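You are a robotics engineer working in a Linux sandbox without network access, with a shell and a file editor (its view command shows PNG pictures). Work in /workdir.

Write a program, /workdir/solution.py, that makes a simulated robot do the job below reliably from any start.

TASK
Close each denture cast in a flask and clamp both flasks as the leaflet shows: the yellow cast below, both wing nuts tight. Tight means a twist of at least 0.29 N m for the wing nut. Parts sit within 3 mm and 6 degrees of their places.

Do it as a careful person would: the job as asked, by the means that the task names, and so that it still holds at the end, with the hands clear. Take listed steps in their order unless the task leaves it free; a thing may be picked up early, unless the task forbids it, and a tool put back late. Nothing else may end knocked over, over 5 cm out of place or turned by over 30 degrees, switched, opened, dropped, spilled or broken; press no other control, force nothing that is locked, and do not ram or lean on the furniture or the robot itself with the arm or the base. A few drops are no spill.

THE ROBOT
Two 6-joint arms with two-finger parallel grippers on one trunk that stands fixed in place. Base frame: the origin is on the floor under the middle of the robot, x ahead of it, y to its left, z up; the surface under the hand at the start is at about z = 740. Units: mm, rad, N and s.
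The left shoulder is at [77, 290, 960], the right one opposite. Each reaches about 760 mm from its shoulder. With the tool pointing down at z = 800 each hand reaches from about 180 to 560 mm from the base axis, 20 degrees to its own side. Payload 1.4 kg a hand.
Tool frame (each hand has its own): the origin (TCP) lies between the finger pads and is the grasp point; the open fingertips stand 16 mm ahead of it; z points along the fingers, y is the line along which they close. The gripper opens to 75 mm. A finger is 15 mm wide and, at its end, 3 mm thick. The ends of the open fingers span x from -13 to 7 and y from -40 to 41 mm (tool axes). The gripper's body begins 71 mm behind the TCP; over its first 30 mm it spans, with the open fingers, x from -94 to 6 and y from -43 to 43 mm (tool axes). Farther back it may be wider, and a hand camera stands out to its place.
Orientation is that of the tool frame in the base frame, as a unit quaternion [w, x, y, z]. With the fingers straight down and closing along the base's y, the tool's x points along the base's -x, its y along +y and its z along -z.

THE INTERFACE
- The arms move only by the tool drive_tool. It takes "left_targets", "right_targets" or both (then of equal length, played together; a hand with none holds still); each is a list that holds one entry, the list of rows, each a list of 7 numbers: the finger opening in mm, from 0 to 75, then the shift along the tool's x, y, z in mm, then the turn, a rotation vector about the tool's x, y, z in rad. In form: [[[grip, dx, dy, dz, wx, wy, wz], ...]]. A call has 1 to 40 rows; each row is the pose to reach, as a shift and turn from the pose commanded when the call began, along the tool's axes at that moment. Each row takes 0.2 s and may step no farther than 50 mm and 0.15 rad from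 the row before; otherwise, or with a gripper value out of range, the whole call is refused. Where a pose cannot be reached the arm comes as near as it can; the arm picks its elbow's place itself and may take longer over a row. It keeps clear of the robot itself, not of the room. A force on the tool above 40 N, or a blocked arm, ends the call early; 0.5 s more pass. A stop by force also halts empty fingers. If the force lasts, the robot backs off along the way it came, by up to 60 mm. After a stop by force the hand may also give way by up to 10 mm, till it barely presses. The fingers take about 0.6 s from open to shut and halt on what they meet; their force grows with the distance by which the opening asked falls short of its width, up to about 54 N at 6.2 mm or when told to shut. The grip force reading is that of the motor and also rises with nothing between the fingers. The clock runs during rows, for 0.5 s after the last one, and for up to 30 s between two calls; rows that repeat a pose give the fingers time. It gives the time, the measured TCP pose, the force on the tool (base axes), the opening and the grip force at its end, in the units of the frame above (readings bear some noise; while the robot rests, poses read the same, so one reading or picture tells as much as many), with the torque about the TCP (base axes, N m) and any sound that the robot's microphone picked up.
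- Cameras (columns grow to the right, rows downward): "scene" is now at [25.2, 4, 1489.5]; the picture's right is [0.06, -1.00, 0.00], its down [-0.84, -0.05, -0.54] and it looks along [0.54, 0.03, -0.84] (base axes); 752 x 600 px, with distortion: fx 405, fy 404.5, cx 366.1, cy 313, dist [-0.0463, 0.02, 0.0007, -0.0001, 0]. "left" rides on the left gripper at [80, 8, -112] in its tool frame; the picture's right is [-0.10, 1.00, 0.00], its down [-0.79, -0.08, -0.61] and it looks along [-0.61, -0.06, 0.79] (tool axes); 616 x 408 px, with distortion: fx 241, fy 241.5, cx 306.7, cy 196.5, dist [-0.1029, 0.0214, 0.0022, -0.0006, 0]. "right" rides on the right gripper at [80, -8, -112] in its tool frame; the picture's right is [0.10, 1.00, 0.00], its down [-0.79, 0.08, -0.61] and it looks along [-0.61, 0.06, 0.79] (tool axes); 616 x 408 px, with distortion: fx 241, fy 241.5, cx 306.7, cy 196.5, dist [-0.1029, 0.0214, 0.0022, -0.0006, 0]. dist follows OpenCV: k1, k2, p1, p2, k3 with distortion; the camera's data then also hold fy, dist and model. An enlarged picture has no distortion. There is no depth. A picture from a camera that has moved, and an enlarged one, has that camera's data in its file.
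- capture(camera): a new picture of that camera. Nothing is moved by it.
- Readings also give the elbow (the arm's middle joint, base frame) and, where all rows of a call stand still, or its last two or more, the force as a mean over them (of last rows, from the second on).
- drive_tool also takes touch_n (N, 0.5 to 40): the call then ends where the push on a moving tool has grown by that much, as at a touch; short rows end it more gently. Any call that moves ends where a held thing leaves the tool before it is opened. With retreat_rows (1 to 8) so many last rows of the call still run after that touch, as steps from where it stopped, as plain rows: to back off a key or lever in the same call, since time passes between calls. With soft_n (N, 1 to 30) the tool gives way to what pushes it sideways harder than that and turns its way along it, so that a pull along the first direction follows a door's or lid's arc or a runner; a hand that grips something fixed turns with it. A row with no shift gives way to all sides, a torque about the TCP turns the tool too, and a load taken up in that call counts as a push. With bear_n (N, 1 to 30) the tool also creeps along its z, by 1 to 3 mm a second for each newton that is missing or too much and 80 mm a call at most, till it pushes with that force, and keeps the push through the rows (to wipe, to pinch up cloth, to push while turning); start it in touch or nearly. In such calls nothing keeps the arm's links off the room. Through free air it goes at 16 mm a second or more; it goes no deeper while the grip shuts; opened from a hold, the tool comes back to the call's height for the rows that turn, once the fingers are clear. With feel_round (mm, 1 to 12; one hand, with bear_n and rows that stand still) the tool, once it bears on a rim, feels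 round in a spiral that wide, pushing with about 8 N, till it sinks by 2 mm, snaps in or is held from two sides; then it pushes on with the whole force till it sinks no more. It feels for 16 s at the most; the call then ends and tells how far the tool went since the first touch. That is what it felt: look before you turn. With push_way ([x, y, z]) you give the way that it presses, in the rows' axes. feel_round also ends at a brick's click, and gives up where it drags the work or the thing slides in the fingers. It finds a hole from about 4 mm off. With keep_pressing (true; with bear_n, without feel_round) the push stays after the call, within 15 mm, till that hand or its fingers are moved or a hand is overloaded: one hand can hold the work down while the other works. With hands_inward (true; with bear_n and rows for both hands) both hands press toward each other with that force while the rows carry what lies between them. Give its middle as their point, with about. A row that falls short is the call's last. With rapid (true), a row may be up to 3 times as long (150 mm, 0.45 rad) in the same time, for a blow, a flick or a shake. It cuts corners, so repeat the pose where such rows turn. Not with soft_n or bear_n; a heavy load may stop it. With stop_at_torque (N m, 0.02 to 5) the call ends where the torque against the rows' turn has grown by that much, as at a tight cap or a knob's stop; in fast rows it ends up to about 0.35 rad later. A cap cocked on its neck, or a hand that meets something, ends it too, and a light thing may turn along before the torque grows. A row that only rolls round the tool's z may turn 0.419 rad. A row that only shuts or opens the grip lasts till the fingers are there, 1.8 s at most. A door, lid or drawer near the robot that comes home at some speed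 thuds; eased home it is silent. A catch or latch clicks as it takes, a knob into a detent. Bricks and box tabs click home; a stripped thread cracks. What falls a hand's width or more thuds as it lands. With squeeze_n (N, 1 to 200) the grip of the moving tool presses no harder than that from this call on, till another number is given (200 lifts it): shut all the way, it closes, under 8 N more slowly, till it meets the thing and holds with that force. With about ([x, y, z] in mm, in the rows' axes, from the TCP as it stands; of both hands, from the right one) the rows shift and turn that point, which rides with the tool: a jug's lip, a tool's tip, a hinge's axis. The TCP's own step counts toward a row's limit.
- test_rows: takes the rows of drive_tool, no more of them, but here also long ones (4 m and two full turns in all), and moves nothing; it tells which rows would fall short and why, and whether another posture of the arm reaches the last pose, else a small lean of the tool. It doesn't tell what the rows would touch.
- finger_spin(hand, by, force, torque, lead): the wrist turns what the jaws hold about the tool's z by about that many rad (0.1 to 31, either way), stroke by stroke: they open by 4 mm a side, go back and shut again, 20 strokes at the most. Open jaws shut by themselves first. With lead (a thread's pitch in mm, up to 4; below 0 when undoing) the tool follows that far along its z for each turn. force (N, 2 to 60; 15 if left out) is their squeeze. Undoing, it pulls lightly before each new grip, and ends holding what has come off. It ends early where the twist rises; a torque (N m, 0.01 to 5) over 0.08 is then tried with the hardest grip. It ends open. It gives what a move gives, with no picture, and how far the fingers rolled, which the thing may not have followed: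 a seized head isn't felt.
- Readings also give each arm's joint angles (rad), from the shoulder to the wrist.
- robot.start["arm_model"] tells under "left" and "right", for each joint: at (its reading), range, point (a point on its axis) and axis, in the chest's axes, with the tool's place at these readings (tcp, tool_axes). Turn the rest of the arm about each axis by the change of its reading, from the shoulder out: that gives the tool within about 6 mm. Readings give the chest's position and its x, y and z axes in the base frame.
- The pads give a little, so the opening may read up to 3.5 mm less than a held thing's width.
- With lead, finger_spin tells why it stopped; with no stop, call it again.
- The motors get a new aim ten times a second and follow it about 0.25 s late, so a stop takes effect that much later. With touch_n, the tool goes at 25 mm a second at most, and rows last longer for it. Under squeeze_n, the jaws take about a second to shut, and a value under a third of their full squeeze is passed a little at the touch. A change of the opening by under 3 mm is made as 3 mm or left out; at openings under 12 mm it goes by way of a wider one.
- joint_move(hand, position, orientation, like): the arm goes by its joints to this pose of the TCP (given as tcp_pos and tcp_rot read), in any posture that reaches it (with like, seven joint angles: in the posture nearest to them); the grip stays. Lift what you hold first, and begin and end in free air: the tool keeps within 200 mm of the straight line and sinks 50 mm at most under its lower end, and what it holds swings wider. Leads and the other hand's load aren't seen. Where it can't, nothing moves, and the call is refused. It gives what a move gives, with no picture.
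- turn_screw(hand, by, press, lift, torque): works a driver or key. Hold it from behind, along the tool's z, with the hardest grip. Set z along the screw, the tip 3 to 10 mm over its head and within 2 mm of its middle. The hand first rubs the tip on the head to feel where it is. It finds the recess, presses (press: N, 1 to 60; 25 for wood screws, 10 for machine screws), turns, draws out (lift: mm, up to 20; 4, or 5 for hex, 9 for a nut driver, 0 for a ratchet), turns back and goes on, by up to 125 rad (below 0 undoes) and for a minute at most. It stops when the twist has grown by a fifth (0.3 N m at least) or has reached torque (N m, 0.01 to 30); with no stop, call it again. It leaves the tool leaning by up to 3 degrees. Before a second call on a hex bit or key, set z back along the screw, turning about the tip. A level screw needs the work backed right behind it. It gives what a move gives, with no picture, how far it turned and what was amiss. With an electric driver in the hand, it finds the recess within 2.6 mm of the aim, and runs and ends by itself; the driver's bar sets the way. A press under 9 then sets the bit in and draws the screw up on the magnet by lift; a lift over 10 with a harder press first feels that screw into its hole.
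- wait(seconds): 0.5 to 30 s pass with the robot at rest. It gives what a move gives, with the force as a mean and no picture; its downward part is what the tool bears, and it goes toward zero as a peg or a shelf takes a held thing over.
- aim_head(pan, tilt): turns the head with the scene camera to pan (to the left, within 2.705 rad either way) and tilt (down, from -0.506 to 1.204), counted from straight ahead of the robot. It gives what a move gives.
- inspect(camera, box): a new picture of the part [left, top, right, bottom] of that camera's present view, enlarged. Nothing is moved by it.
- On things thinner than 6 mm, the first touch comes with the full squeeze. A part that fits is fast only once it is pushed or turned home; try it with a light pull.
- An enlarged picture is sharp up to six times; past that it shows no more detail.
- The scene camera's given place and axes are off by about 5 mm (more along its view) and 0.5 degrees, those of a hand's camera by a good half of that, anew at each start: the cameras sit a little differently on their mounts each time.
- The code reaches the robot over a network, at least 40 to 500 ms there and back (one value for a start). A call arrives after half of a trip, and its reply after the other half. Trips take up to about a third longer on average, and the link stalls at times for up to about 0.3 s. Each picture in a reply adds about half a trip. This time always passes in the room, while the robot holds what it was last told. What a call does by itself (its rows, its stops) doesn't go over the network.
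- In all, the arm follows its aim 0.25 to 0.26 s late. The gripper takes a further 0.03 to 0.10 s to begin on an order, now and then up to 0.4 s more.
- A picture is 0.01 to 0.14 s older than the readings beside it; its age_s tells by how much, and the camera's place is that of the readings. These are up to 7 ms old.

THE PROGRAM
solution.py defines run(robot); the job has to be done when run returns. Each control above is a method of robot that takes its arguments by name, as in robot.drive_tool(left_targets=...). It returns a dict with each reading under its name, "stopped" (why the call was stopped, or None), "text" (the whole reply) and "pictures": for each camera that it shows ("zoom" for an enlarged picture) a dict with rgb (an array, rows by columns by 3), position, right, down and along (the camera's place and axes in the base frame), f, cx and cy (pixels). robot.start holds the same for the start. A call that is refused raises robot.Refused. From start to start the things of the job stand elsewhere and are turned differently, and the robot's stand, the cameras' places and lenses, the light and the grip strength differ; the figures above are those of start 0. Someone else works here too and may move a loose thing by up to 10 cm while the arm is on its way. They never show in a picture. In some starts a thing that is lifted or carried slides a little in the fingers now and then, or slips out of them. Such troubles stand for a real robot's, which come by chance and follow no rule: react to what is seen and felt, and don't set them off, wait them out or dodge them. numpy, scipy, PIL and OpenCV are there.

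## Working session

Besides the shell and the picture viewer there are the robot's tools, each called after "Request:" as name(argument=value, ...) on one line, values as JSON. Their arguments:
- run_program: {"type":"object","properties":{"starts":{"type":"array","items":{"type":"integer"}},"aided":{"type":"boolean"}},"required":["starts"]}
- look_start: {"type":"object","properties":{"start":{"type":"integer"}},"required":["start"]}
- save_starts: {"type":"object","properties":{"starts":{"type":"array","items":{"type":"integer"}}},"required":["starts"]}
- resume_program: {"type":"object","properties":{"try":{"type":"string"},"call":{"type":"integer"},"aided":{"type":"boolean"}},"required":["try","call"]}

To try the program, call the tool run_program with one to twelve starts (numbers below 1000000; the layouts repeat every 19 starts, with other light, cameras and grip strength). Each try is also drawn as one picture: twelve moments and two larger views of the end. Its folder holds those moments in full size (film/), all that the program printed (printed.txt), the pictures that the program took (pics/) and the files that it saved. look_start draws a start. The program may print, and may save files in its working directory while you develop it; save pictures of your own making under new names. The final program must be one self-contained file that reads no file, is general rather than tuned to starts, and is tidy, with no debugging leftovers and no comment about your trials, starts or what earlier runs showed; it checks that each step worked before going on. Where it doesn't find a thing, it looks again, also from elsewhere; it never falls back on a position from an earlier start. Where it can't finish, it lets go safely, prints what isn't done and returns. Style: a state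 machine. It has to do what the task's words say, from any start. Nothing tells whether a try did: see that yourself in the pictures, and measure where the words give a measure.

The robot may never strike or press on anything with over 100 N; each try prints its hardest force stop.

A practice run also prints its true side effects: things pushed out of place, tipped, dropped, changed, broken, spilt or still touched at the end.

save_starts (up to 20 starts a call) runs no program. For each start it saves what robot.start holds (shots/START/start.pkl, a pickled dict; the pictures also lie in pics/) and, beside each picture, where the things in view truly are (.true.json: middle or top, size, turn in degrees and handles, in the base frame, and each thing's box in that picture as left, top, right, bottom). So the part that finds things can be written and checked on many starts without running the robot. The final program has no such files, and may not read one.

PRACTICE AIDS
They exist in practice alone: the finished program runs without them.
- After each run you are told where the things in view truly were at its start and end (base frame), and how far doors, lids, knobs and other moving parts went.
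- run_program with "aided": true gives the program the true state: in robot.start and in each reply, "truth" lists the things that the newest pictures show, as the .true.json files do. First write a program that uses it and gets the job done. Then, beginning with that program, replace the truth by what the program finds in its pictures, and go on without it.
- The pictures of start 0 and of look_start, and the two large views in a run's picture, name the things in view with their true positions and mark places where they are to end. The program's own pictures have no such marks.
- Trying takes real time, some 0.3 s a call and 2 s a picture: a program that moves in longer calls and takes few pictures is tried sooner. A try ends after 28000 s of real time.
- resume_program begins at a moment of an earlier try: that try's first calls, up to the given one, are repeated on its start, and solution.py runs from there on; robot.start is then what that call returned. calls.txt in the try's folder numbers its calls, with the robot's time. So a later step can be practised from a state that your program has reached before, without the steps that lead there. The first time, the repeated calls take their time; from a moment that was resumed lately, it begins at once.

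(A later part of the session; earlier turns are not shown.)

```bash
cd /workdir/dev; cat room.py see.py eyes.py
```

```text
from arm import *
# ---------------------------------------------------------------- room to move


def block(x0, x1, y0, y1, z0, z1):
    return [(x, y, z) for x in (x0, x1) for y in (y0, y1) for z in (z0, z1)]


FINGER_CORNERS = FINGERS[1].faces.reshape(-1, 3)
FINGER_TIP = Hull(FINGER_CORNERS[FINGER_CORNERS[:, 2] > -15])
FINGER_ROOT = Hull(np.vstack([FINGER_CORNERS[FINGER_CORNERS[:, 2] < -14], block(-90, 6, 0, 24, -71, -62)]))
HOUSING = [Hull(block(-94, 6, -43, 43, -101, -64)),
           Hull(np.vstack([circle(32, z, -44, n=8) for z in (-100, -200)] + [block(-95, -73, -25, 25, -115, -100)]))]
CAMERAS = {side: [Hull(apply(pose(rot_y(-0.66), (80, 8 * side, -112)), block(-14, 14, -14, 14, -20, 6))),
                  Hull(block(-20, -10, -6, 6, -132, -118) + block(75, 85, 8 * side - 6, 8 * side + 6, -132, -118))]
           for side in (1, -1)}
LINK_RADIUS = 48.0
PALM = solid(Shape(), [outline(rectangle(52, 48), z) - (44, 0, 0) for z in (-100, -55)], BLACK).finish()
SHOULDER_PLATE = np.mgrid[110:153:14, -415:416:10, 870:895:12].reshape(3, -1).T.astype(float)


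def hand_points(arm, T, opening):
    """Corners of the hand, to stand for it as an obstacle."""
    finger = FINGERS[1].cloud[::3] + (0, opening / 2, 0)
    rest = [hull.corners for hull in HOUSING + CAMERAS[arm.side]]
    middles = [(corners[:, None] + corners).reshape(-1, 3) / 2 for corners in rest]
    return apply(T, np.vstack([finger, finger * (1, -1, 1)] + middles))


def finger_room(T, opening, cloud):
    """The distance from the fingertips to the nearest of the points."""
    local = apply(inv(T), cloud)
    local[:, 1] = abs(local[:, 1]) - opening / 2
    return FINGER_TIP.distance(local)


def hand_room(side, T, opening, cloud):
    """The distance from the hand above its fingertips to the points and to the table."""
    local = apply(inv(T), cloud)
    local = local[norm(local - (-20, 0, -100), axis=1) < 190]
    hulls = HOUSING + CAMERAS[side]
    room = min(hull.distance(local) for hull in hulls)
    corners = np.vstack([hull.corners for hull in hulls] + [block(-90, 6, -opening / 2 - 24, opening / 2 + 24, -71, -62)])
    local[:, 1] = abs(local[:, 1]) - opening / 2
    return min(room, FINGER_ROOT.distance(local) + 3, apply(T, corners)[:, 2].min() - TABLE)


def link_room(side, q, cloud):
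    """The distance from the forearm and the wrist to the points."""
    (_, elbow, forearm, wrist), _ = links(side, q)
    outward = rot_z(q[0]) @ rot_y(q[1] + q[2] + q[3] - math.pi)[:, 0]
    cloud = cloud[cloud[:, 2] > min(forearm[2], wrist[2], wrist[2] + 45 * outward[2]) - LINK_RADIUS - 40]
    room = 60.0
    for a, b in ((elbow, forearm), (forearm, wrist), (wrist, wrist + 45 * outward)):
        along = np.clip((cloud - a) @ (b - a) / ((b - a) @ (b - a)), 0, 1)
        room = min(room, norm(cloud - a - along[:, None] * (b - a), axis=1).min(initial=999) - LINK_RADIUS)
    return room


def travel_room(arm, q, cloud):
    """The distance from the arm, and from what it holds, to the points and to the table."""
    T = arm.tool(q)
    cloud = cloud[(cloud[:, 2] > TABLE + 60) | (abs(cloud - T[:3, 3]).max(1) < (220 if T[2, 3] < TABLE + 170 else 0))]
    tips = apply(T, block(-6, 6, -arm.grip / 2 - 3, arm.grip / 2 + 3, 15, 16))
    opening = max(arm.grip, arm.opening)
    room = min(finger_room(T, opening, cloud), hand_room(arm.side, T, opening, cloud),
               link_room(arm.side, q, cloud), tips[:, 2].min() - TABLE)
    if arm.held:
        carried, hull = T @ arm.hold, arm.held.shape.hull
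        room = min(room, hull.distance(apply(inv(carried), cloud)), apply(carried, hull.corners)[:, 2].min() - TABLE)
    return room


# ---------------------------------------------------------------- grasps


class Grasp:
    """A tool pose in a part's frame, with the part's width there and the opening to come and go with."""

    def __init__(self, spot, heading, pitch, width, play, cost=0.0, fit_to_place=True):
        R = rot_z(heading) @ rot_y(-pitch) @ DOWN
        lowest = (FINGER_TIP.corners * (1, 0, 1) @ R[2]).min()
        self.T = pose(R, (*(spot[:2] - 10 * R[:2, 2]), spot[2] - lowest))
        self.width, self.opening = width, min(width + 2 * play, 75.0)
        self.pitch, self.cost = pitch, cost + 2.5 * abs(pitch)
        self.fit_to_place = fit_to_place and abs(pitch) < rad(25)


def pinches(kind):
    """Where a part can be pinched: fingertip spot, closing direction, width, play, cost, fitness for placing."""
    across, along = math.pi / 2, 0.0
    if kind in ('ring', 'bottom'):
        wall, z = (3.9, 17.0) if kind == 'ring' else (7.1, 14.5)
        for a, b in zip(FLASK, np.roll(FLASK, -1, 0)):
            length, way = norm(b - a), unit(b - a)
            inward = np.array([-way[1], way[0]])
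            for offset in [] if length < 20 else [0] if length < 60 else [0, -10, 10, -20, 20]:
                spot = (a + b) / 2 + offset * way + wall / 2 * inward
                yield (*spot, z), math.atan2(inward[1], inward[0]), wall, 8, 0.4 * (length < 30) + abs(offset) / 50, True
    elif kind == 'lid':
        yield (0, 0, 2), along, 14, 7.5, 0, True
        for sign in (1, -1):
            yield (38.4 * sign, 7, 2), along, 18.7, 8, 1, False
            yield (18 * sign, 28.4, 2), across, 24.8, 8, 1, False
    elif kind in ('plate', 'yoke'):
        for x in (0, -12, 12, -25, 25, -45, 45):
            yield (x, 0, 1.5), across, 48 if kind == 'plate' else 26, 10, abs(x) / 25, abs(x) < 20
    elif kind.endswith('cast'):
        yield (0, 13, 14.5), along, 61, 7, 0, True
        yield (0, -6, 14), across, 44.5, 7, 0.8, True
    elif kind == 'spring':
        for heading in np.arange(12) * math.pi / 12:
            yield (0, 0, 11), heading, 20.6, 10, 0, True
            yield (0, 0, 18), heading, 20.6, 10, 0.5, False
    elif kind == 'nut':
        yield (0, 0, 2), across, 20, 10, 0, True
        yield (0, 0, 13), along, 47.4, 9, 1, False
        for sign in (1, -1):
            yield (17 * sign, 0, 11), across, 4, 10, 0.7, False


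def grasps_of(kind):
    found = []
    for spot, closing, width, play, cost, fit in pinches(kind):
        for heading in (closing - math.pi / 2, closing + math.pi / 2):
            for pitch in np.radians([0, -10, 10, -20, 20, -30, 30, -38, 38, 44, 50, 55]):
                grasp = Grasp(np.array(spot, float), heading, pitch, width, play, cost, fit and (kind != 'nut' or not pitch))
                cloud = SHAPES[kind].cloud
                sides = cloud[cloud[:, 2] > spot[2] - 0.5]
                if finger_room(grasp.T, grasp.opening, sides) > 1 and hand_room(1, shift(z=TABLE) @ grasp.T, grasp.opening,
                                                                                cloud + TABLE * UP) > 3:
                    found.append(grasp)
    return sorted(found, key=lambda grasp: grasp.cost)


GRASPS = {kind: grasps_of(kind) for kind in SHAPES if kind != 'clamp'}


from room import *
# ---------------------------------------------------------------- finding parts on the table

CELL = 2.5
GRID = np.stack(np.meshgrid(np.arange(150, 900, CELL), np.arange(-800, 650, CELL), indexing='ij'), -1)
WITHIN_REACH = np.min([norm(GRID - (60, 300 * side), axis=2) for side in (1, -1)], 0) < 780
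MAIN_COLOUR = {'clamp': SLATE, 'bottom': BRASS, 'ring': BRASS, 'lid': BRASS, 'yellow cast': GUM, 'blue cast': GUM,
               'plate': STEEL, 'yoke': RED, 'spring': GREEN, 'nut': (110, 110, 113)}
# The turn after which a part looks the same again.
PERIOD = {'plate': math.pi, 'yoke': math.pi, 'nut': math.pi, 'spring': 1e-3}
ON_TABLE = (0.1, 0.05, 0.05)


def disc(radius):
    n = 2 * int(radius / CELL) + 1
    return cv2.getStructuringElement(cv2.MORPH_ELLIPSE, (n, n))


def cell_of(xy):
    return tuple(np.clip(np.round((np.asarray(xy)[..., :2] - GRID[0, 0]) / CELL).astype(int), 0,
                         np.array(GRID.shape[:2]) - 1).T)


def from_above(views, known=()):
    """The table as seen from above, relative to the bench's colour; NaN where hidden or known."""
    points = np.dstack([GRID, np.full(GRID.shape[:2], TABLE + 10)])
    above, nearest = np.full(points.shape, np.nan), np.full(GRID.shape[:2], np.inf)
    for view in views:
        pixels = view.project(points)
        seen = view.shows(pixels.reshape(-1, 2)).reshape(nearest.shape)
        rgb = view.sample(pixels)
        some = rgb[seen & WITHIN_REACH]
        if len(some) < 200:
            continue
        low, high = np.percentile(some.min(1), (60, 90))
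        view.bench = np.median(some[(some.min(1) >= low) & (some.min(1) <= high)], 0)
        rgb /= view.bench
        light = cv2.morphologyEx(cv2.medianBlur(rgb.min(2) * seen, 5), cv2.MORPH_CLOSE, np.ones((41, 41)))
        rgb /= np.clip(cv2.blur(light, (15, 15)), 0.7, 1.2)[..., None]
        off_centre = np.where(seen, abs(pixels / view.size - 0.5).max(2), np.inf)
        better = off_centre < nearest
        above[better], nearest[better] = rgb[better], off_centre[better]
    covered = np.zeros(nearest.shape, np.uint8)
    for body in known:
        cloud = body.cloud[body.cloud[:, 2] < views[0].T[2, 3] - 60]
        covered[cell_of(views[0].on_level(views[0].project(cloud), TABLE + 10))] = 1
    above[ndimage.binary_fill_holes(cv2.dilate(covered, disc(9)))] = np.nan
    return above


def unlike_bench(above):
    return np.clip(norm(contrast(200 * above, np.full(3, 200.0)), axis=2) / 0.12 - 0.5, 0, 1)


def candidates(above, kind):
    """Places where the part's colour shows with bare bench around it, the best first."""
    shape = SHAPES[kind]
    tint = contrast(200 * above, np.array(MAIN_COLOUR[kind]) * 0.9)
    hue = norm(contrast(np.array(MAIN_COLOUR[kind]), np.array(BENCH))[1:])
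    unlike = np.nan_to_num(unlike_bench(above), nan=0.15)
    like = np.nan_to_num(np.exp(-norm(tint / (0.6, 0.2 + 0.6 * hue, 0.2 + 0.3 * hue), axis=2) ** 2)) * unlike
    half = shape.high[:2] - shape.middle[:2] + (0, 5)
    span = CELL * np.arange(-int(half.max() / CELL) - 12, int(half.max() / CELL) + 13)
    offsets = np.stack(np.meshgrid(span, span, indexing='ij'), -1)
    response = np.zeros(like.shape)
    for yaw in np.arange(0, math.pi, rad(15 if half[0] > 60 else 180)):
        beyond = norm(np.maximum(abs(offsets @ rot_z(yaw)[:2, :2]) - half + 10, 0), axis=2) - 10
        inner, outer = (beyond < 0) * 1.0, (abs(beyond - 20) < 8) * 1.0
        response = np.maximum(response, cv2.filter2D(like, -1, inner / inner.sum())
                              * (1 - 1.3 * cv2.filter2D(unlike, -1, outer / outer.sum())))
    response = ndimage.gaussian_filter(response, 2)
    peaks = (response == ndimage.maximum_filter(response, int(1.5 * half[0] / CELL))) & (response > 0.04) & WITHIN_REACH
    return GRID[peaks][np.argsort(-response[peaks])]


def best_view(views, point):
    return min(views, key=lambda view: abs(view.project(point) / view.size - 0.5).max())


def filling(view, body, others):
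    """The share of a body's area that shows in its colours."""
    pixels = view.project(body.cloud[::1 + len(body.shape.cloud) // 400])
    _, colour = trace(view, [body, *others], pixels)
    seen = view.sample(pixels[None])[0] / view.bench * BENCH
    hue = norm(contrast(colour, np.array(BENCH))[:, 1:], axis=1)[:, None]
    tolerance = (0.2, 0.1, 0.1) + 0.4 * hue + (colour.max(1, keepdims=True) < 140) * (0.3, 0, 0)
    return float(np.mean(np.exp(-norm(contrast(seen, colour) / tolerance, axis=1) ** 2) * view.shows(pixels)))


def match(view, kind, xy, others, reach=16.0):
    """The best fit of an upright part near a place, with the share of its edges that show."""
    shape = SHAPES[kind]
    grain = norm(view.T[:3, 3] - (*xy, TABLE)) / view.f
    scale = int(2 ** np.clip(round(math.log2(min(4.0, shape.radius / 10) / grain)), 0, 3))
    steps = np.arange(-reach, reach + 1, 3.0)
    steps = np.stack(np.meshgrid(steps, steps, 0), -1).reshape(-1, 3)
    found = []
    for yaw in np.arange(0, PERIOD.get(kind, 2 * math.pi), rad(12) if shape.radius < 70 else rad(6)):
        body = Body(kind, flat(*xy, yaw) @ shift(*-shape.middle[:2]))
        edges = Edges(view, body, (), 150)
        if len(edges) > 8:
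            score = edges.score(view.project(apply(body.T, edges.points)[:, None] + steps), scale)
            body.move(shift(*steps[score.argmax()]) @ body.T)
            found.append((score.max() / (edges.weights.sum() + 3), body))
    fits = []
    for _, body in sorted(found, key=lambda item: -item[0])[:4]:
        sweep([(view, body)], body, information((2, 2, *ON_TABLE, 5)), others, 200)
        refine([(view, body)], {body: (levelled(body.T), information((5, 5, 3, 0.1, 0.1, 5)))}, others, (3, 2))
        share, seen = support([(view, body)], others)
        fits.append((share * seen / (seen + 3) * math.sqrt(filling(view, body, others)), body))
    return max(fits, key=lambda fit: fit[0], default=(0, None))


def levelled(T, z=TABLE):
    return flat(T[0, 3], T[1, 3], yaw_of(T), z)


def overlap(body, others):
    return any(body.shape.hull.distance(apply(inv(body.T), other.cloud)) < -4 for other in others)


def search(views, kinds, known):
    """Finds parts of these kinds, one for each entry, apart from the known ones."""
    above = from_above(views, known)
    fits = []
    for kind in dict.fromkeys(kinds):
        rivals = sum(MAIN_COLOUR[other] == MAIN_COLOUR[kind] for other in kinds)
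        for xy in candidates(above, kind)[:rivals + 3]:
            fits.append(match(best_view(views, np.array([*xy, TABLE])), kind, xy, known))
    found, wanted = [], list(kinds)
    for share, body in sorted(fits, key=lambda fit: -fit[0]):
        if body: body.share = share  #DBG
        if share > 0.42 and body.kind in wanted and not overlap(body, [*known, *found]):
            wanted.remove(body.kind)
            found.append(body)
    search.fits = fits  #DBG
    return found


def tidy_up(views, bodies):
    """Fits the head camera and the parts together, with the parts flat on the table."""
    camera = views[0].camera
    priors = {body: (levelled(body.T), information((20, 20, *ON_TABLE, 10))) for body in bodies}
    priors[camera] = (camera.T, information((3, 3, 7, 0.5, 0.5, 0.3)))
    refine([(best_view(views, body.middle), body) for body in bodies], priors, bodies, (3, 3, 2))
    for body in bodies:
        body.move(levelled(body.T))


def chart(views, bodies):
    """How far each cell lies within the free table, and points on what else stands there."""
    above = from_above(views, bodies)
    unlike = unlike_bench(above)
    bare = cv2.morphologyEx(np.uint8(unlike < 0.3), cv2.MORPH_OPEN, disc(20))
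    for body in bodies:
        cv2.circle(bare, tuple(int(k) for k in cell_of(body.middle)[::-1]), int(0.5 * body.shape.radius / CELL), 1, -1)
    labels, _ = ndimage.label(cv2.dilate(bare, disc(30)))
    bare &= labels == np.bincount(labels[bare > 0]).argmax()
    table = cv2.fillConvexPoly(np.zeros_like(bare), cv2.convexHull(cv2.findNonZero(bare)), 1)
    marked = cv2.morphologyEx(np.uint8(unlike > 0.6) & cv2.erode(table, disc(12)), cv2.MORPH_CLOSE, np.ones((15, 15)))
    marked = cv2.morphologyEx(marked, cv2.MORPH_OPEN, np.ones((13, 37)))
    rim = GRID[(marked > cv2.erode(marked, disc(3))) & (GRID[..., 0] > 500)]
    rim = thinned(level(rim, 0), 12)[:, :2]
    eye = views[0].T[:2, 3]
    leaning = [level(rim + 0.2 * z * unit(rim - eye), TABLE + z) for z in range(0, 280, 14)]
    return CELL * ndimage.distance_transform_edt(np.pad(table & ~marked, 1))[1:-1, 1:-1], np.vstack(leaning)
from see import *
# ---------------------------------------------------------------- what is known, and how it is kept true

# The leaflet's steps: the part, the height of its seat, and how far above that its guide begins.
STEPS = [('bottom', 13.7, 4), ('yellow cast', 19.7, 7), ('ring', 35.6, 5), ('lid', 62.3, 5),
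         ('bottom', 72.8, 0), ('blue cast', 78.8, 7), ('ring', 94.7, 5), ('lid', 121.4, 5),
         ('plate', 131.9, 63.9), ('spring', 141.7, 54.1), ('spring', 141.7, 54.1), ('yoke', 171.7, 24.1),
         ('nut', 195.8, 0), ('nut', 195.8, 0)]


class Bench:
    """The table: the clamp with what rides on it, the loose parts, and the room between them."""

    def __init__(self):
        self.clamp, self.loose = None, []
        self.free, self.tall = None, np.empty((0, 3))

    @property
    def stack(self):
        return [self.clamp, *self.clamp.riders] if self.clamp else []

    @property
    def bodies(self):
        return self.stack + self.loose

    def cloud(self, *without):
        return np.vstack([SHOULDER_PLATE, self.tall] + [body.cloud for body in self.bodies if body not in without])

    def missing(self):
        kinds = ['clamp'] + [kind for kind, _, _ in STEPS]
        for body in self.bodies:
            kinds.remove(body.kind)
        return kinds

    def add(self, bodies):
        for body in bodies:
            if body.kind == 'clamp':
                self.clamp = body
            else:
                self.loose.append(body)


def track(view, body, scene, spread):
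    """Follows a body that may have shifted on the table; false if the view shows that it is gone."""
    pairs, before = [(view, one) for one in [body, *body.riders]], body.T
    if support(pairs, scene)[1] < 10:
        return True
    info = information((spread, spread, *ON_TABLE, spread))
    sweep(pairs, body, info, scene, int(150 * spread))
    refine(pairs, {body: (body.T, information((spread, spread, 2, 0.1, 0.1, spread)))}, scene, (3, 2))
    share, _ = support(pairs, scene)
    step = gap(body.T, before) * (1, 1, 0, 0, 0, 1)
    body.move(nudged(before, step) if share > 0.45 else before)
    return share > 0.45


class Eyes:
    """Takes pictures, and corrects the bench and the arms by them."""

    def __init__(self, robot, bench):
        self.robot, self.bench = robot, bench
        self.lenses = dict(robot.start['pictures'])
        self.head, self.head_error = robot.start['head pan, tilt'], np.eye(4)

    def whole(self, name, camera):
        return View(self.robot.capture(camera=name)['pictures'][name], camera)

    def enlarged(self, name, camera, points, margin=10):
        lens = self.lenses[name]
        local, size = apply(inv(camera.T), points), np.array(lens['rgb'].shape[1::-1])
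        xy = np.clip(local[:, :2] / np.maximum(local[:, 2:], 10), -1.3, 1.3)
        square = (xy ** 2).sum(1, keepdims=True)
        k1, k2 = (0, 0) if lens.get('dist') is None else lens['dist'][:2]
        pixels = (lens['cx'], lens['cy']) + lens['f'] * xy * (1 + k1 * square + k2 * square ** 2)
        low = np.clip(pixels.min(0) - margin, 0, size - 70)
        high = np.clip(pixels.max(0) + margin, low + 70, size)
        box = [int(edge) for edge in (*low, *high)]
        return View(self.robot.inspect(camera=name, box=box)['pictures']['zoom'], camera)

    def survey(self, turn=0.0):
        """Goes over the table with the head's camera; the arms must be out of its way."""
        bench, stated = self.bench, stated_pose(self.lenses['scene'])
        if turn:
            self.robot.aim_head(pan=self.head[0] + turn, tilt=self.head[1])
            stated = stated_pose(self.robot.capture(camera='scene')['pictures']['scene'])
        camera = Frame(stated @ self.head_error)
        views = [self.enlarged('scene', camera, block(260, 800, y - 260, y + 260, TABLE, TABLE)) for y in (-500, -90, 320)]
        if turn:
            self.robot.aim_head(pan=self.head[0], tilt=self.head[1])
        if bench.clamp:
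            view = best_view(views, bench.clamp.middle)
            if not any(track(view, bench.clamp, bench.bodies, spread) for spread in (5, 15, 40)) and not bench.clamp.riders:
                bench.clamp = None
        bench.loose = [part for part in bench.loose if track(best_view(views, part.middle), part, bench.bodies, 5)]
        bench.add(search(views, bench.missing(), bench.bodies))
        if bench.free is None and bench.bodies:
            tidy_up(views, bench.bodies)
            self.head_error = inv(stated) @ camera.T
            bench.free, bench.tall = chart(views, bench.bodies)
        for view in views: shot('survey', view, bench.bodies)  #DBG
        log('survey missing', bench.missing())  #DBG

    def hand(self, arm):
        """The hand's camera where the readings put it, with the hand's bodies as its riders."""
        tool = arm.tool()
        riders = [Body('finger', tool @ shift(y=sign * arm.opening / 2), FINGERS[sign]) for sign in FINGERS]
        riders.append(Body('palm', tool, PALM))
        if arm.held:
            arm.held.move(tool @ arm.hold)
            riders.append(arm.held)
        return Frame(tool @ arm.mount, riders)

    def calibrate(self, arm):
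        """Finds how the camera sits on its hand, from the open fingers."""
        camera = self.hand(arm)
        fingers, camera.riders = camera.riders[:2], []
        view = self.enlarged(arm.name, camera, apply(arm.tool(), block(-8, 8, -45, 45, -25, 22)), 12)
        pairs, info = [(view, finger) for finger in fingers], information((1.7, 1.7, 1.7, 0.2, 0.2, 0.2))
        priors = {camera: (camera.T, info)}
        sweep(pairs, camera, info, fingers)
        refine(pairs, priors, fingers, (6, 4, 3))
        log('calibrate', deg(gap(inv(arm.tool()) @ camera.T, arm.mount)), support(pairs, fingers)); shot('fingers', view, fingers)  #DBG
        if support(pairs, fingers)[0] > 0.4:
            arm.mount = inv(arm.tool()) @ camera.T

    def locate(self, arm, view, bodies, loose=()):
        """Fits a hand's camera to the bodies; those in loose may have shifted a little."""
        camera, (T, covariance, _) = view.camera, arm.camera()
        scene, pairs = self.bench.bodies + camera.riders, [(view, body) for body in bodies]
        for widening in (1, 3, 9):
            camera.move(T)
            info = np.linalg.inv(covariance + widening * np.linalg.inv(information((1.5, 1.5, 1, 0.3, 0.3, 0.3))))
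            sweep(pairs, camera, info, scene, 1200, 240)
            copies = {body: body.T for body in loose}
            priors = {camera: (T, np.linalg.inv(widening * covariance))}
            priors.update({body: (body.T, information((1.5, 1.5, *ON_TABLE, 1.5))) for body in loose})
            H = refine(pairs, priors, scene, (4, 3, 2), 300)
            share, seen = support(pairs, scene)
            log(f'  locate {arm.name[0]} w{widening} f{view.f:.0f} share {share:.2f} seen {seen:.0f}', deg(gap(camera.T, T)))  #DBG
            if share > 0.4 and seen > 12:
                arm.learn(camera.T, np.linalg.inv(H)[:6, :6] / widening)
                return True
            for body, before in copies.items():
                body.move(before)
        camera.move(T)
        return False

    def look_around(self, arm, part=None):
        """Takes a hand's bearings from all it sees, and follows a part that is not where it was."""
        bench, view = self.bench, self.whole(arm.name, self.hand(arm))
        near = [body for body in bench.bodies
                if norm(body.middle - view.T[:3, 3]) < 420 and view.shows(view.project(body.cloud[::20])).any()]
        found = self.locate(arm, view, near, [body for body in near if body in bench.loose])
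        if part and not track(view, part, bench.bodies + view.camera.riders, 4):
            bench.loose.remove(part)
            bench.add(search([view], [part.kind], bench.bodies + view.camera.riders))
            found = False
        shot('around', view, bench.bodies + view.camera.riders)  #DBG
        return found

    def look_at(self, arm, bodies, points):
        """Takes a hand's bearings from these bodies in a close view of the points."""
        view = self.enlarged(arm.name, self.hand(arm), points)
        found = self.locate(arm, view, bodies)
        shot('at', view, self.bench.bodies + view.camera.riders)  #DBG
        return view if found else None

    def feel_out(self, arm, view):
        """Fits the held part in its hand; false if the view does not show it there."""
        part, tool = arm.held, view.T @ inv(arm.mount)
        scene, pairs = self.bench.bodies + view.camera.riders, [(view, arm.held)]
        lever = np.cross(np.eye(3), tool[:3, 3] - part.T[:3, 3]).T
        at_tool = np.kron(np.eye(2), tool[:3, :3].T) @ np.block([[np.eye(3), lever], [np.zeros((3, 3)), np.eye(3)]])
        for spread in (1, 2.5, 5):
            part.move(tool @ arm.hold)
            info = at_tool.T @ information(spread * np.array((1.5, 0.7, 1.5, 1.2, 2, 1.2))) @ at_tool
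            sweep(pairs, part, info, scene)
            refine(pairs, {part: (tool @ arm.hold, info)}, scene, (4, 3, 2))
            share, seen = support(pairs, scene)
            log(f'  held s{spread} share {share:.2f} seen {seen:.0f}', deg(gap(inv(tool) @ part.T, arm.hold)))  #DBG
            if share > 0.5:
                arm.hold = inv(tool) @ part.T
                shot('held', view, scene)  #DBG
                return True
        shot('unheld', view, scene)  #DBG
        return False

    def judge(self, view, part):
        """Fits a part that was let go; false if the view does not show it near its pose."""
        scene, pairs, before = self.bench.bodies + view.camera.riders + [part], [(view, part)], part.T
        for spread in (1.2, 3, 7):
            part.move(before)
            info = information([spread] * 6)
            sweep(pairs, part, info, scene)
            refine(pairs, {part: (before, info)}, scene, (4, 3, 2))
            share, seen = support(pairs, scene)
            log(f'  judge s{spread} share {share:.2f} seen {seen:.0f}', deg(gap(part.T, before)))  #DBG
            if share > 0.5:
                shot('judge', view, scene)  #DBG
                return True
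        part.move(before)
        return False


def shot(name, view, bodies):  #DBG
    import pickle  #DBG
    DBG['n'] += 1  #DBG
    log(f'  shot {DBG["n"]} {name}')  #DBG
    pickle.dump((cv2.imencode('.jpg', view.rgb.astype(np.uint8), [1, 95])[1], view.f, view.centre, view.T, [(b.kind, b.T, b.shape is FINGERS[1] or (b.kind == 'finger' and b.shape.middle[1] > 0)) for b in bodies], DBG.get('truth')), open(f's{DBG["n"]:03d}.pkl', 'wb'))  #DBG

def truth_near(p):  #DBG
    t = min(DBG.get('truth') or [], key=lambda t: norm(np.array(t.get('centre', (0, 0, 0))) - p), default=None)  #DBG
    return t and ('TRUE', t['name'], t['centre'], t['yaw'], t['tilt'], t['foot_top_z'])  #DBG
```

```bash
cd /workdir/dev; cat plan.py
```

```text
from eyes import *
# ---------------------------------------------------------------- planning

PARKED = {side: np.array([1.15 * side, -0.1, 1.75, 1.2, 0.0, 0.0]) for side in (1, -1)}
RELEASE = 6.0
STROKE = math.pi


class Trouble(Exception):
    """A step did not work out."""


def stepping_stones(arm, q):
    """Postures above and behind a posture."""
    T = arm.tool(q)
    out = arm.outward(T[:3, 3])
    for (back, up), way in itertools.product(((0, 35), (0, 80), (60, 25), (120, 25), (90, 90), (0, 150), (60, 220)),
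                                             (out, np.array([1.0, 0, 0]))):
        tipped = (nudged(T, np.r_[up * UP - back * way, pitch * np.cross(out, UP)]) for pitch in (0, 0.2, 0.45, 0.8))
        stone = next((stone for stone in map(arm.joints, tipped) if leeway(stone) > 0.02), None)
        if stone is not None and (back or way is out):
            yield stone


def way_to(arm, goal, cloud, margin=18.0):
    """Postures to go through to a goal, clear of the cloud; what is carried stays low."""
    chance = np.random.default_rng(0)
    between = arm.q + chance.uniform(0, 1, (80, 1)) * (goal - arm.q)
    between += chance.normal((0, -0.25, 0, 0.2, 0, 0), (0.25, 0.25, 0.3, 0.25, 0.1, 0.4), (80, 6))
    nodes = np.array([arm.q, goal, *stepping_stones(arm, arm.q), *stepping_stones(arm, goal),
                      *[q for q in between if leeway(q) > 0.02]])
    ends = [(arm.tool(q)[:3, 3], travel_room(arm, q, cloud)) for q in nodes[:2]]

    def clear(q):
        place = arm.tool(q)[:3, 3]
        needs = [min(room - 2.5 + 0.12 * norm(place - end), max(room - 3, 9) + 0.2 * max(norm(place - end) - 80, 0))
                 for end, room in ends]
        return travel_room(arm, q, cloud) > min(margin, *needs)

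    nodes = nodes[[k < 2 or clear(q) for k, q in enumerate(nodes)]]
    places = np.array([arm.tool(q)[:3, 3] for q in nodes])
    lengths = norm(places[:, None] - places, axis=2) + 120 * norm(nodes[:, None] - nodes, axis=2)
    heights = np.maximum(places[:, 2] - TABLE, 0) / 200 * bool(arm.held)
    costs, checked = 150 + lengths * (1 + heights + heights[:, None]), set()
    for _ in range(400):
        route, before = [1], dijkstra(costs, indices=0, return_predecessors=True)[1]
        if before[1] < 0:
            break
        while route[0]:
            route.insert(0, before[route[0]])
        for a, b in zip(route, route[1:]):
            samples = chance.permutation(np.linspace(nodes[a], nodes[b], 3 + int(lengths[a, b] / 14))[1:-1])
            if (a, b) not in checked and not all(map(clear, samples)):
                costs[a, b] = costs[b, a] = np.inf
                break
            checked.add((a, b))
        else:
            return nodes[route[1:]]
    if margin > 5:
        return way_to(arm, goal, cloud, margin / 2)
    raise Trouble('no clear way for the arm')


def awkwardness(arm, T, opening, cloud, rise=45.0, turn=0.0):
    """How badly a tool pose suits an arm that comes from above and may turn there; infinite if not at all."""
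    poses = [T, shift(z=rise) @ T] + [nudged(T, np.r_[0, 0, 0, -turn * UP * share]) for share in (1, 0.66, 0.33) if turn]
    postures = []
    for T in poses:
        postures.append(arm.joints(T))
        if leeway(postures[-1]) < 0.02:
            return np.inf
    if abs(np.diff([postures[0][5]] + [q[5] for q in postures[:1:-1]])).max(initial=0) > 2:
        return np.inf
    near, room = cloud[abs(cloud - T[:3, 3]).max(1) < 330], 99.0
    for T, q in zip(poses, postures):
        room = min(room, finger_room(T, opening, near) + 5, hand_room(arm.side, T, opening, near), link_room(arm.side, q, near))
        if room < 6:
            return np.inf
    roll, lean = abs(postures[0][5]) * (not turn), abs(postures[0][4])
    return 0.15 * roll + 0.5 * lean + max(16 - room, 0) / 5 + 8 * max(0.12 - min(map(leeway, postures)), 0)


class Move:
    """A part, the arm and grasp to take it with, and where it goes: to its seat, or elsewhere on the table."""

    def __init__(self, cost, part, arm, grasp, goal=None, to_seat=False):
        self.cost, self.part, self.arm, self.grasp, self.goal, self.to_seat = cost, part, arm, grasp, goal, to_seat


def by_cost(moves):
    return sorted((move for move in moves if move.cost < np.inf), key=lambda move: move.cost)


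def pickups(arms, part, cloud):
    return by_cost(Move(grasp.cost + awkwardness(arm, part.T @ grasp.T, grasp.opening, cloud), part, arm, grasp)
                   for arm in arms for grasp in GRASPS[part.kind])


def seats(bench):
    """The poses at which the next part may go on."""
    placed = bench.clamp.riders
    kind, height, _ = STEPS[len(placed)]
    if kind in ('spring', 'nut'):
        posts = [bench.clamp.T @ shift(x, 0, height) for x in POSTS]
        return [post @ pose(rot_z(yaw)) for post in posts for yaw in np.arange(0, 2 * math.pi, rad(15 if kind == 'nut' else 45))
                if not any(other.kind == kind and norm(other.T[:2, 3] - post[:2, 3]) < 30 for other in placed)]
    below = bench.clamp if kind in ('bottom', 'plate', 'yoke') else [part for part in placed if part.kind != kind
                                                                     and not part.kind.endswith('cast')][-1]
    return [levelled(below.T, TABLE + height) @ pose(rot_z(yaw)) for yaw in np.arange(0, 6, PERIOD.get(kind, 7))]


def seating(bench, move, cloud):
    """The move carried on to the best of the seats."""
    kind, _, entry = STEPS[len(bench.clamp.riders)]
    arm, grasp = move.arm, move.grasp
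    opening, turn = (60.0, STROKE) if kind == 'nut' else (grasp.width + RELEASE, 0.0)
    costs = [(awkwardness(arm, goal @ grasp.T, opening, cloud, entry + 15, turn), goal) for goal in seats(bench)]
    cost, goal = min(costs, key=lambda item: item[0])
    return Move(move.cost + 1.5 * cost, move.part, arm, grasp, goal, True)


def resting_places(bench, part, cloud, keep_clear, liking):
    """Free poses on the table, in the order of their spots' liking."""
    shape = part.shape
    spots = GRID[::12, ::12][bench.free[::12, ::12] > 35]
    taken = cKDTree(np.vstack([cloud[cloud[:, 2] < TABLE + 100], keep_clear])[:, :2])
    spots = spots[taken.query(spots)[0] > shape.high[1] + 22]
    rim = thinned(shape.cloud * (1, 1, 0), 8)
    for spot in spots[np.argsort(liking(spots))][:90]:
        poses = [flat(*spot, yaw_of(part.T) + turn) for turn in np.arange(0, 2 * math.pi, rad(30))]
        yield [T for T in poses if taken.query(apply(T, rim)[:, :2])[0].min() > 22
               and bench.free[cell_of(apply(T, rim))].min() > 12]


def relay(bench, part, starts, ends, cloud, keep_clear):
    """A move to a place on the table from which one of the ends, if any are given, can take the part on."""
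    def liking(spots):
        handy = np.min([abs(norm(spots - (60, 300 * move.arm.side), axis=1) - 380) for move in ends or starts], 0)
        return norm(spots - part.T[:2, 3], axis=1) + 3 * np.maximum(handy - 60, 0)

    def cost_at(T, moves):
        reached = (move for move in moves if leeway(move.arm.joints(T @ move.grasp.T)) > 0.05)
        return next(((move.cost + cost, move) for move in itertools.islice(reached, 5)
                     for cost in [awkwardness(move.arm, T @ move.grasp.T, move.grasp.opening, cloud)] if cost < 2),
                    (np.inf, None))

    found = []
    for rank, poses in enumerate(resting_places(bench, part, cloud, keep_clear, liking)):
        for T in poses:
            onward = cost_at(T, ends)[0] if ends else 0
            cost, start = cost_at(T, starts) if onward < np.inf else (np.inf, None)
            if start:
                found.append(Move(2 + cost + onward + 0.03 * rank, part, start.arm, start.grasp, T))
        if len(found) > 12:
            break
    return by_cost(found)[:1]


def around(body, margin):
    """Points that keep other parts at a distance from a body."""
    a = np.linspace(0, 2 * math.pi, 8, endpoint=False)
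    return thinned((thinned(body.cloud * (1, 1, 0), 12)[:, None] + margin * level(np.c_[np.cos(a), np.sin(a)], 0)).reshape(-1, 3), 8)


def next_move(bench, arms):
    """The best way to bring the leaflet's next part to its seat, or nearer to it."""
    kind = STEPS[len(bench.clamp.riders)][0]
    parts = [part for part in bench.loose if part.kind == kind]
    starts = {part: pickups(arms, part, bench.cloud(part)) for part in parts}
    direct = []
    for part in parts:
        cloud = bench.cloud(part)
        for start in [start for start in starts[part] if start.grasp.fit_to_place][:40]:
            if start.cost < min([move.cost for move in direct], default=np.inf):
                direct.append(seating(bench, start, cloud))
    direct = by_cost(direct)[:1]
    if direct and direct[0].cost < 3.5:
        return direct[0]
    cloud, keep_clear = bench.cloud(*parts), around(bench.clamp, 45)
    grasps = [grasp for grasp in GRASPS[kind] if grasp.fit_to_place][:4 if kind == 'spring' else 80]
    ends = by_cost(seating(bench, Move(grasp.cost, None, arm, grasp), cloud) for arm in arms for grasp in grasps)
    ends = [end for end in ends if end.cost < ends[0].cost + 1.5]
    for onward in (ends, []):
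        moves = by_cost(direct + [move for part in parts if starts[part]
                                  for move in relay(bench, part, starts[part], onward, bench.cloud(part), keep_clear)])
        if moves:
            return moves[0]
    return None


# ---------------------------------------------------------------- bringing the clamp within reach

POST_GRIP_HEIGHT, POST_GRIP_PITCH = 100.0, rad(68)


def post_reach(T):
    """How far the farther of a clamp's posts is from the shoulder on its side."""
    posts = sorted(apply(T, [(x, 0, 0) for x in POSTS])[:, :2], key=lambda post: -post[1])
    return max(norm(post - (60, 300 * side)) for post, side in zip(posts, (1, -1)))


def post_grip(arm, post):
    out = arm.outward(post)
    return pose(rot_z(math.atan2(out[1], out[0])) @ rot_y(-POST_GRIP_PITCH) @ DOWN, post)


class Drag:
    """Both hands pull the clamp by its posts to a goal."""

    def __init__(self, bench, arms, goal):
        self.arms, self.goal, start = arms, goal, bench.clamp.T
        self.posts = dict(zip(arms, sorted(POSTS, key=lambda x: -apply(goal, (x, 0, 0))[1])))
        step = gap(goal, start)
        self.poses = [nudged(start, share * step) for share in np.linspace(0, 1, 3 + int(norm(step[:3]) / 25 + 4 * abs(step[5])))]
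        self.lane = np.vstack([around(Body('clamp', T), 6) for T in self.poses])
        lane = cKDTree(self.lane[:, :2])
        self.blockers = [part for part in bench.loose
                         if lane.query(part.cloud[:, :2])[0].min() < 14 or self.room(part.cloud) < 10]
        self.cost = len(self.blockers) + abs(step[5]) + norm(step[:3]) / 200 + max(post_reach(goal) - 375, 0) / 10

    def grips(self, T):
        return {arm: post_grip(arm, apply(T, (x, 0, POST_GRIP_HEIGHT))) for arm, x in self.posts.items()}

    def room(self, cloud):
        return min(hand_room(arm.side, grip @ shift(z=-back), 50, cloud) for T in self.poses[::2] + self.poses[-1:]
                   for arm, grip in self.grips(T).items() for back in (0, 30))

    def possible(self):
        """Whether the arms reach all the way, clear of each other and of the other's post."""
        for T in self.poses:
            grips = self.grips(T)
            for arm, other in (self.arms, self.arms[::-1]):
                post = apply(T, [(self.posts[other], 0, z) for z in range(0, 200, 5)])
                cloud = np.vstack([post, hand_points(other, grips[other], 50), SHOULDER_PLATE])
                if leeway(arm.joints(grips[arm])) < 0.02 or hand_room(arm.side, grips[arm], 50, cloud) < 12:
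                    return False
        return True


def plan_drag(bench, arms):
    drags = []
    for yaw, y in itertools.product((-math.pi / 2, math.pi / 2), (0, -20, 20)):
        goals = [flat(x, y, yaw) for x in range(345, 420, 5) if bench.free[cell_of((x, y))] > 50]
        if goals and abs(wrap(yaw - yaw_of(bench.clamp.T))) < rad(130):
            drags.append(Drag(bench, arms, goals[0]))
    return next((drag for drag in by_cost(drags) if drag.possible()), None)


def clearing_move(bench, arms, drag):
    """The best move that takes a part out of the clamp's lane."""
    keep_clear = np.vstack([drag.lane, around(Body('clamp', drag.goal), 45)]
                           + [hand_points(arm, grip, 50) for T in drag.poses for arm, grip in drag.grips(T).items()])
    keep_clear = keep_clear[keep_clear[:, 2] < TABLE + 55]
    for part in sorted(drag.blockers, key=lambda part: part.T[0, 3]):
        cloud = bench.cloud(part)
        starts = pickups(arms, part, cloud)
        for move in relay(bench, part, starts, [], cloud, keep_clear) if starts else []:
            return move
    return None


class Rake:
    """Fingertips set down behind a part that lies too far to be taken draw it nearer."""

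    def __init__(self, arm, part, way, pitch, length):
        self.arm, self.part, self.way, self.pitch, self.length = arm, part, way, pitch, length
        self.opening = 60.0 if part.shape.radius > 70 else 25.0

    def start(self):
        """The tool's pose behind the part."""
        middle = self.part.middle
        beyond = ((self.part.cloud - middle) @ self.way).max() + 8 + 9 * math.tan(self.pitch)
        spot = (middle + beyond * self.way) * (1, 1, 0) + (TABLE + 3) * UP
        return Grasp(spot, math.atan2(self.way[1], self.way[0]), self.pitch, 0, 0).T

    def cost(self, cloud):
        lane = np.linspace(0, self.length + 20, 4)[:, None] * self.way
        swept = cKDTree(np.vstack([self.part.cloud[:, :2] - step[:2] for step in lane]))
        if swept.query(cloud[cloud[:, 2] < TABLE + 30, :2])[0].min(initial=99) < 15:
            return np.inf
        return self.length / 100 + self.pitch + max(awkwardness(self.arm, shift(*-step) @ self.start(), self.opening, cloud)
                                                    for step in lane)


def plan_rake(bench, arms, part):
    cloud, rakes = bench.cloud(part), []
    for arm in arms:
        out = arm.outward(part.middle)
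        ways = [rot_z(turn) @ out for turn in (0, -0.35, 0.35)]
        if part.shape.radius > 70:
            ways.append(part.T[:3, 1] * np.sign(part.T[:3, 1] @ out))
        for way in ways:
            surplus = norm(part.middle[:2] - (60, 300 * arm.side)) - 450
            for pitch, length in itertools.product(np.radians([30, 38, 45, 52]), (surplus, surplus / 2)):
                if way @ out > 0.7 and 20 < length < 300:
                    rake = Rake(arm, part, way, pitch, length)
                    askew = abs(way @ part.T[:3, 0]) * (part.shape.radius > 70)
                    rakes.append((rake.cost(cloud) + 3 * askew + 4 * (length < surplus), rake))
    cost, rake = min(rakes, key=lambda item: item[0], default=(np.inf, None))
    return rake if cost < np.inf else None
```

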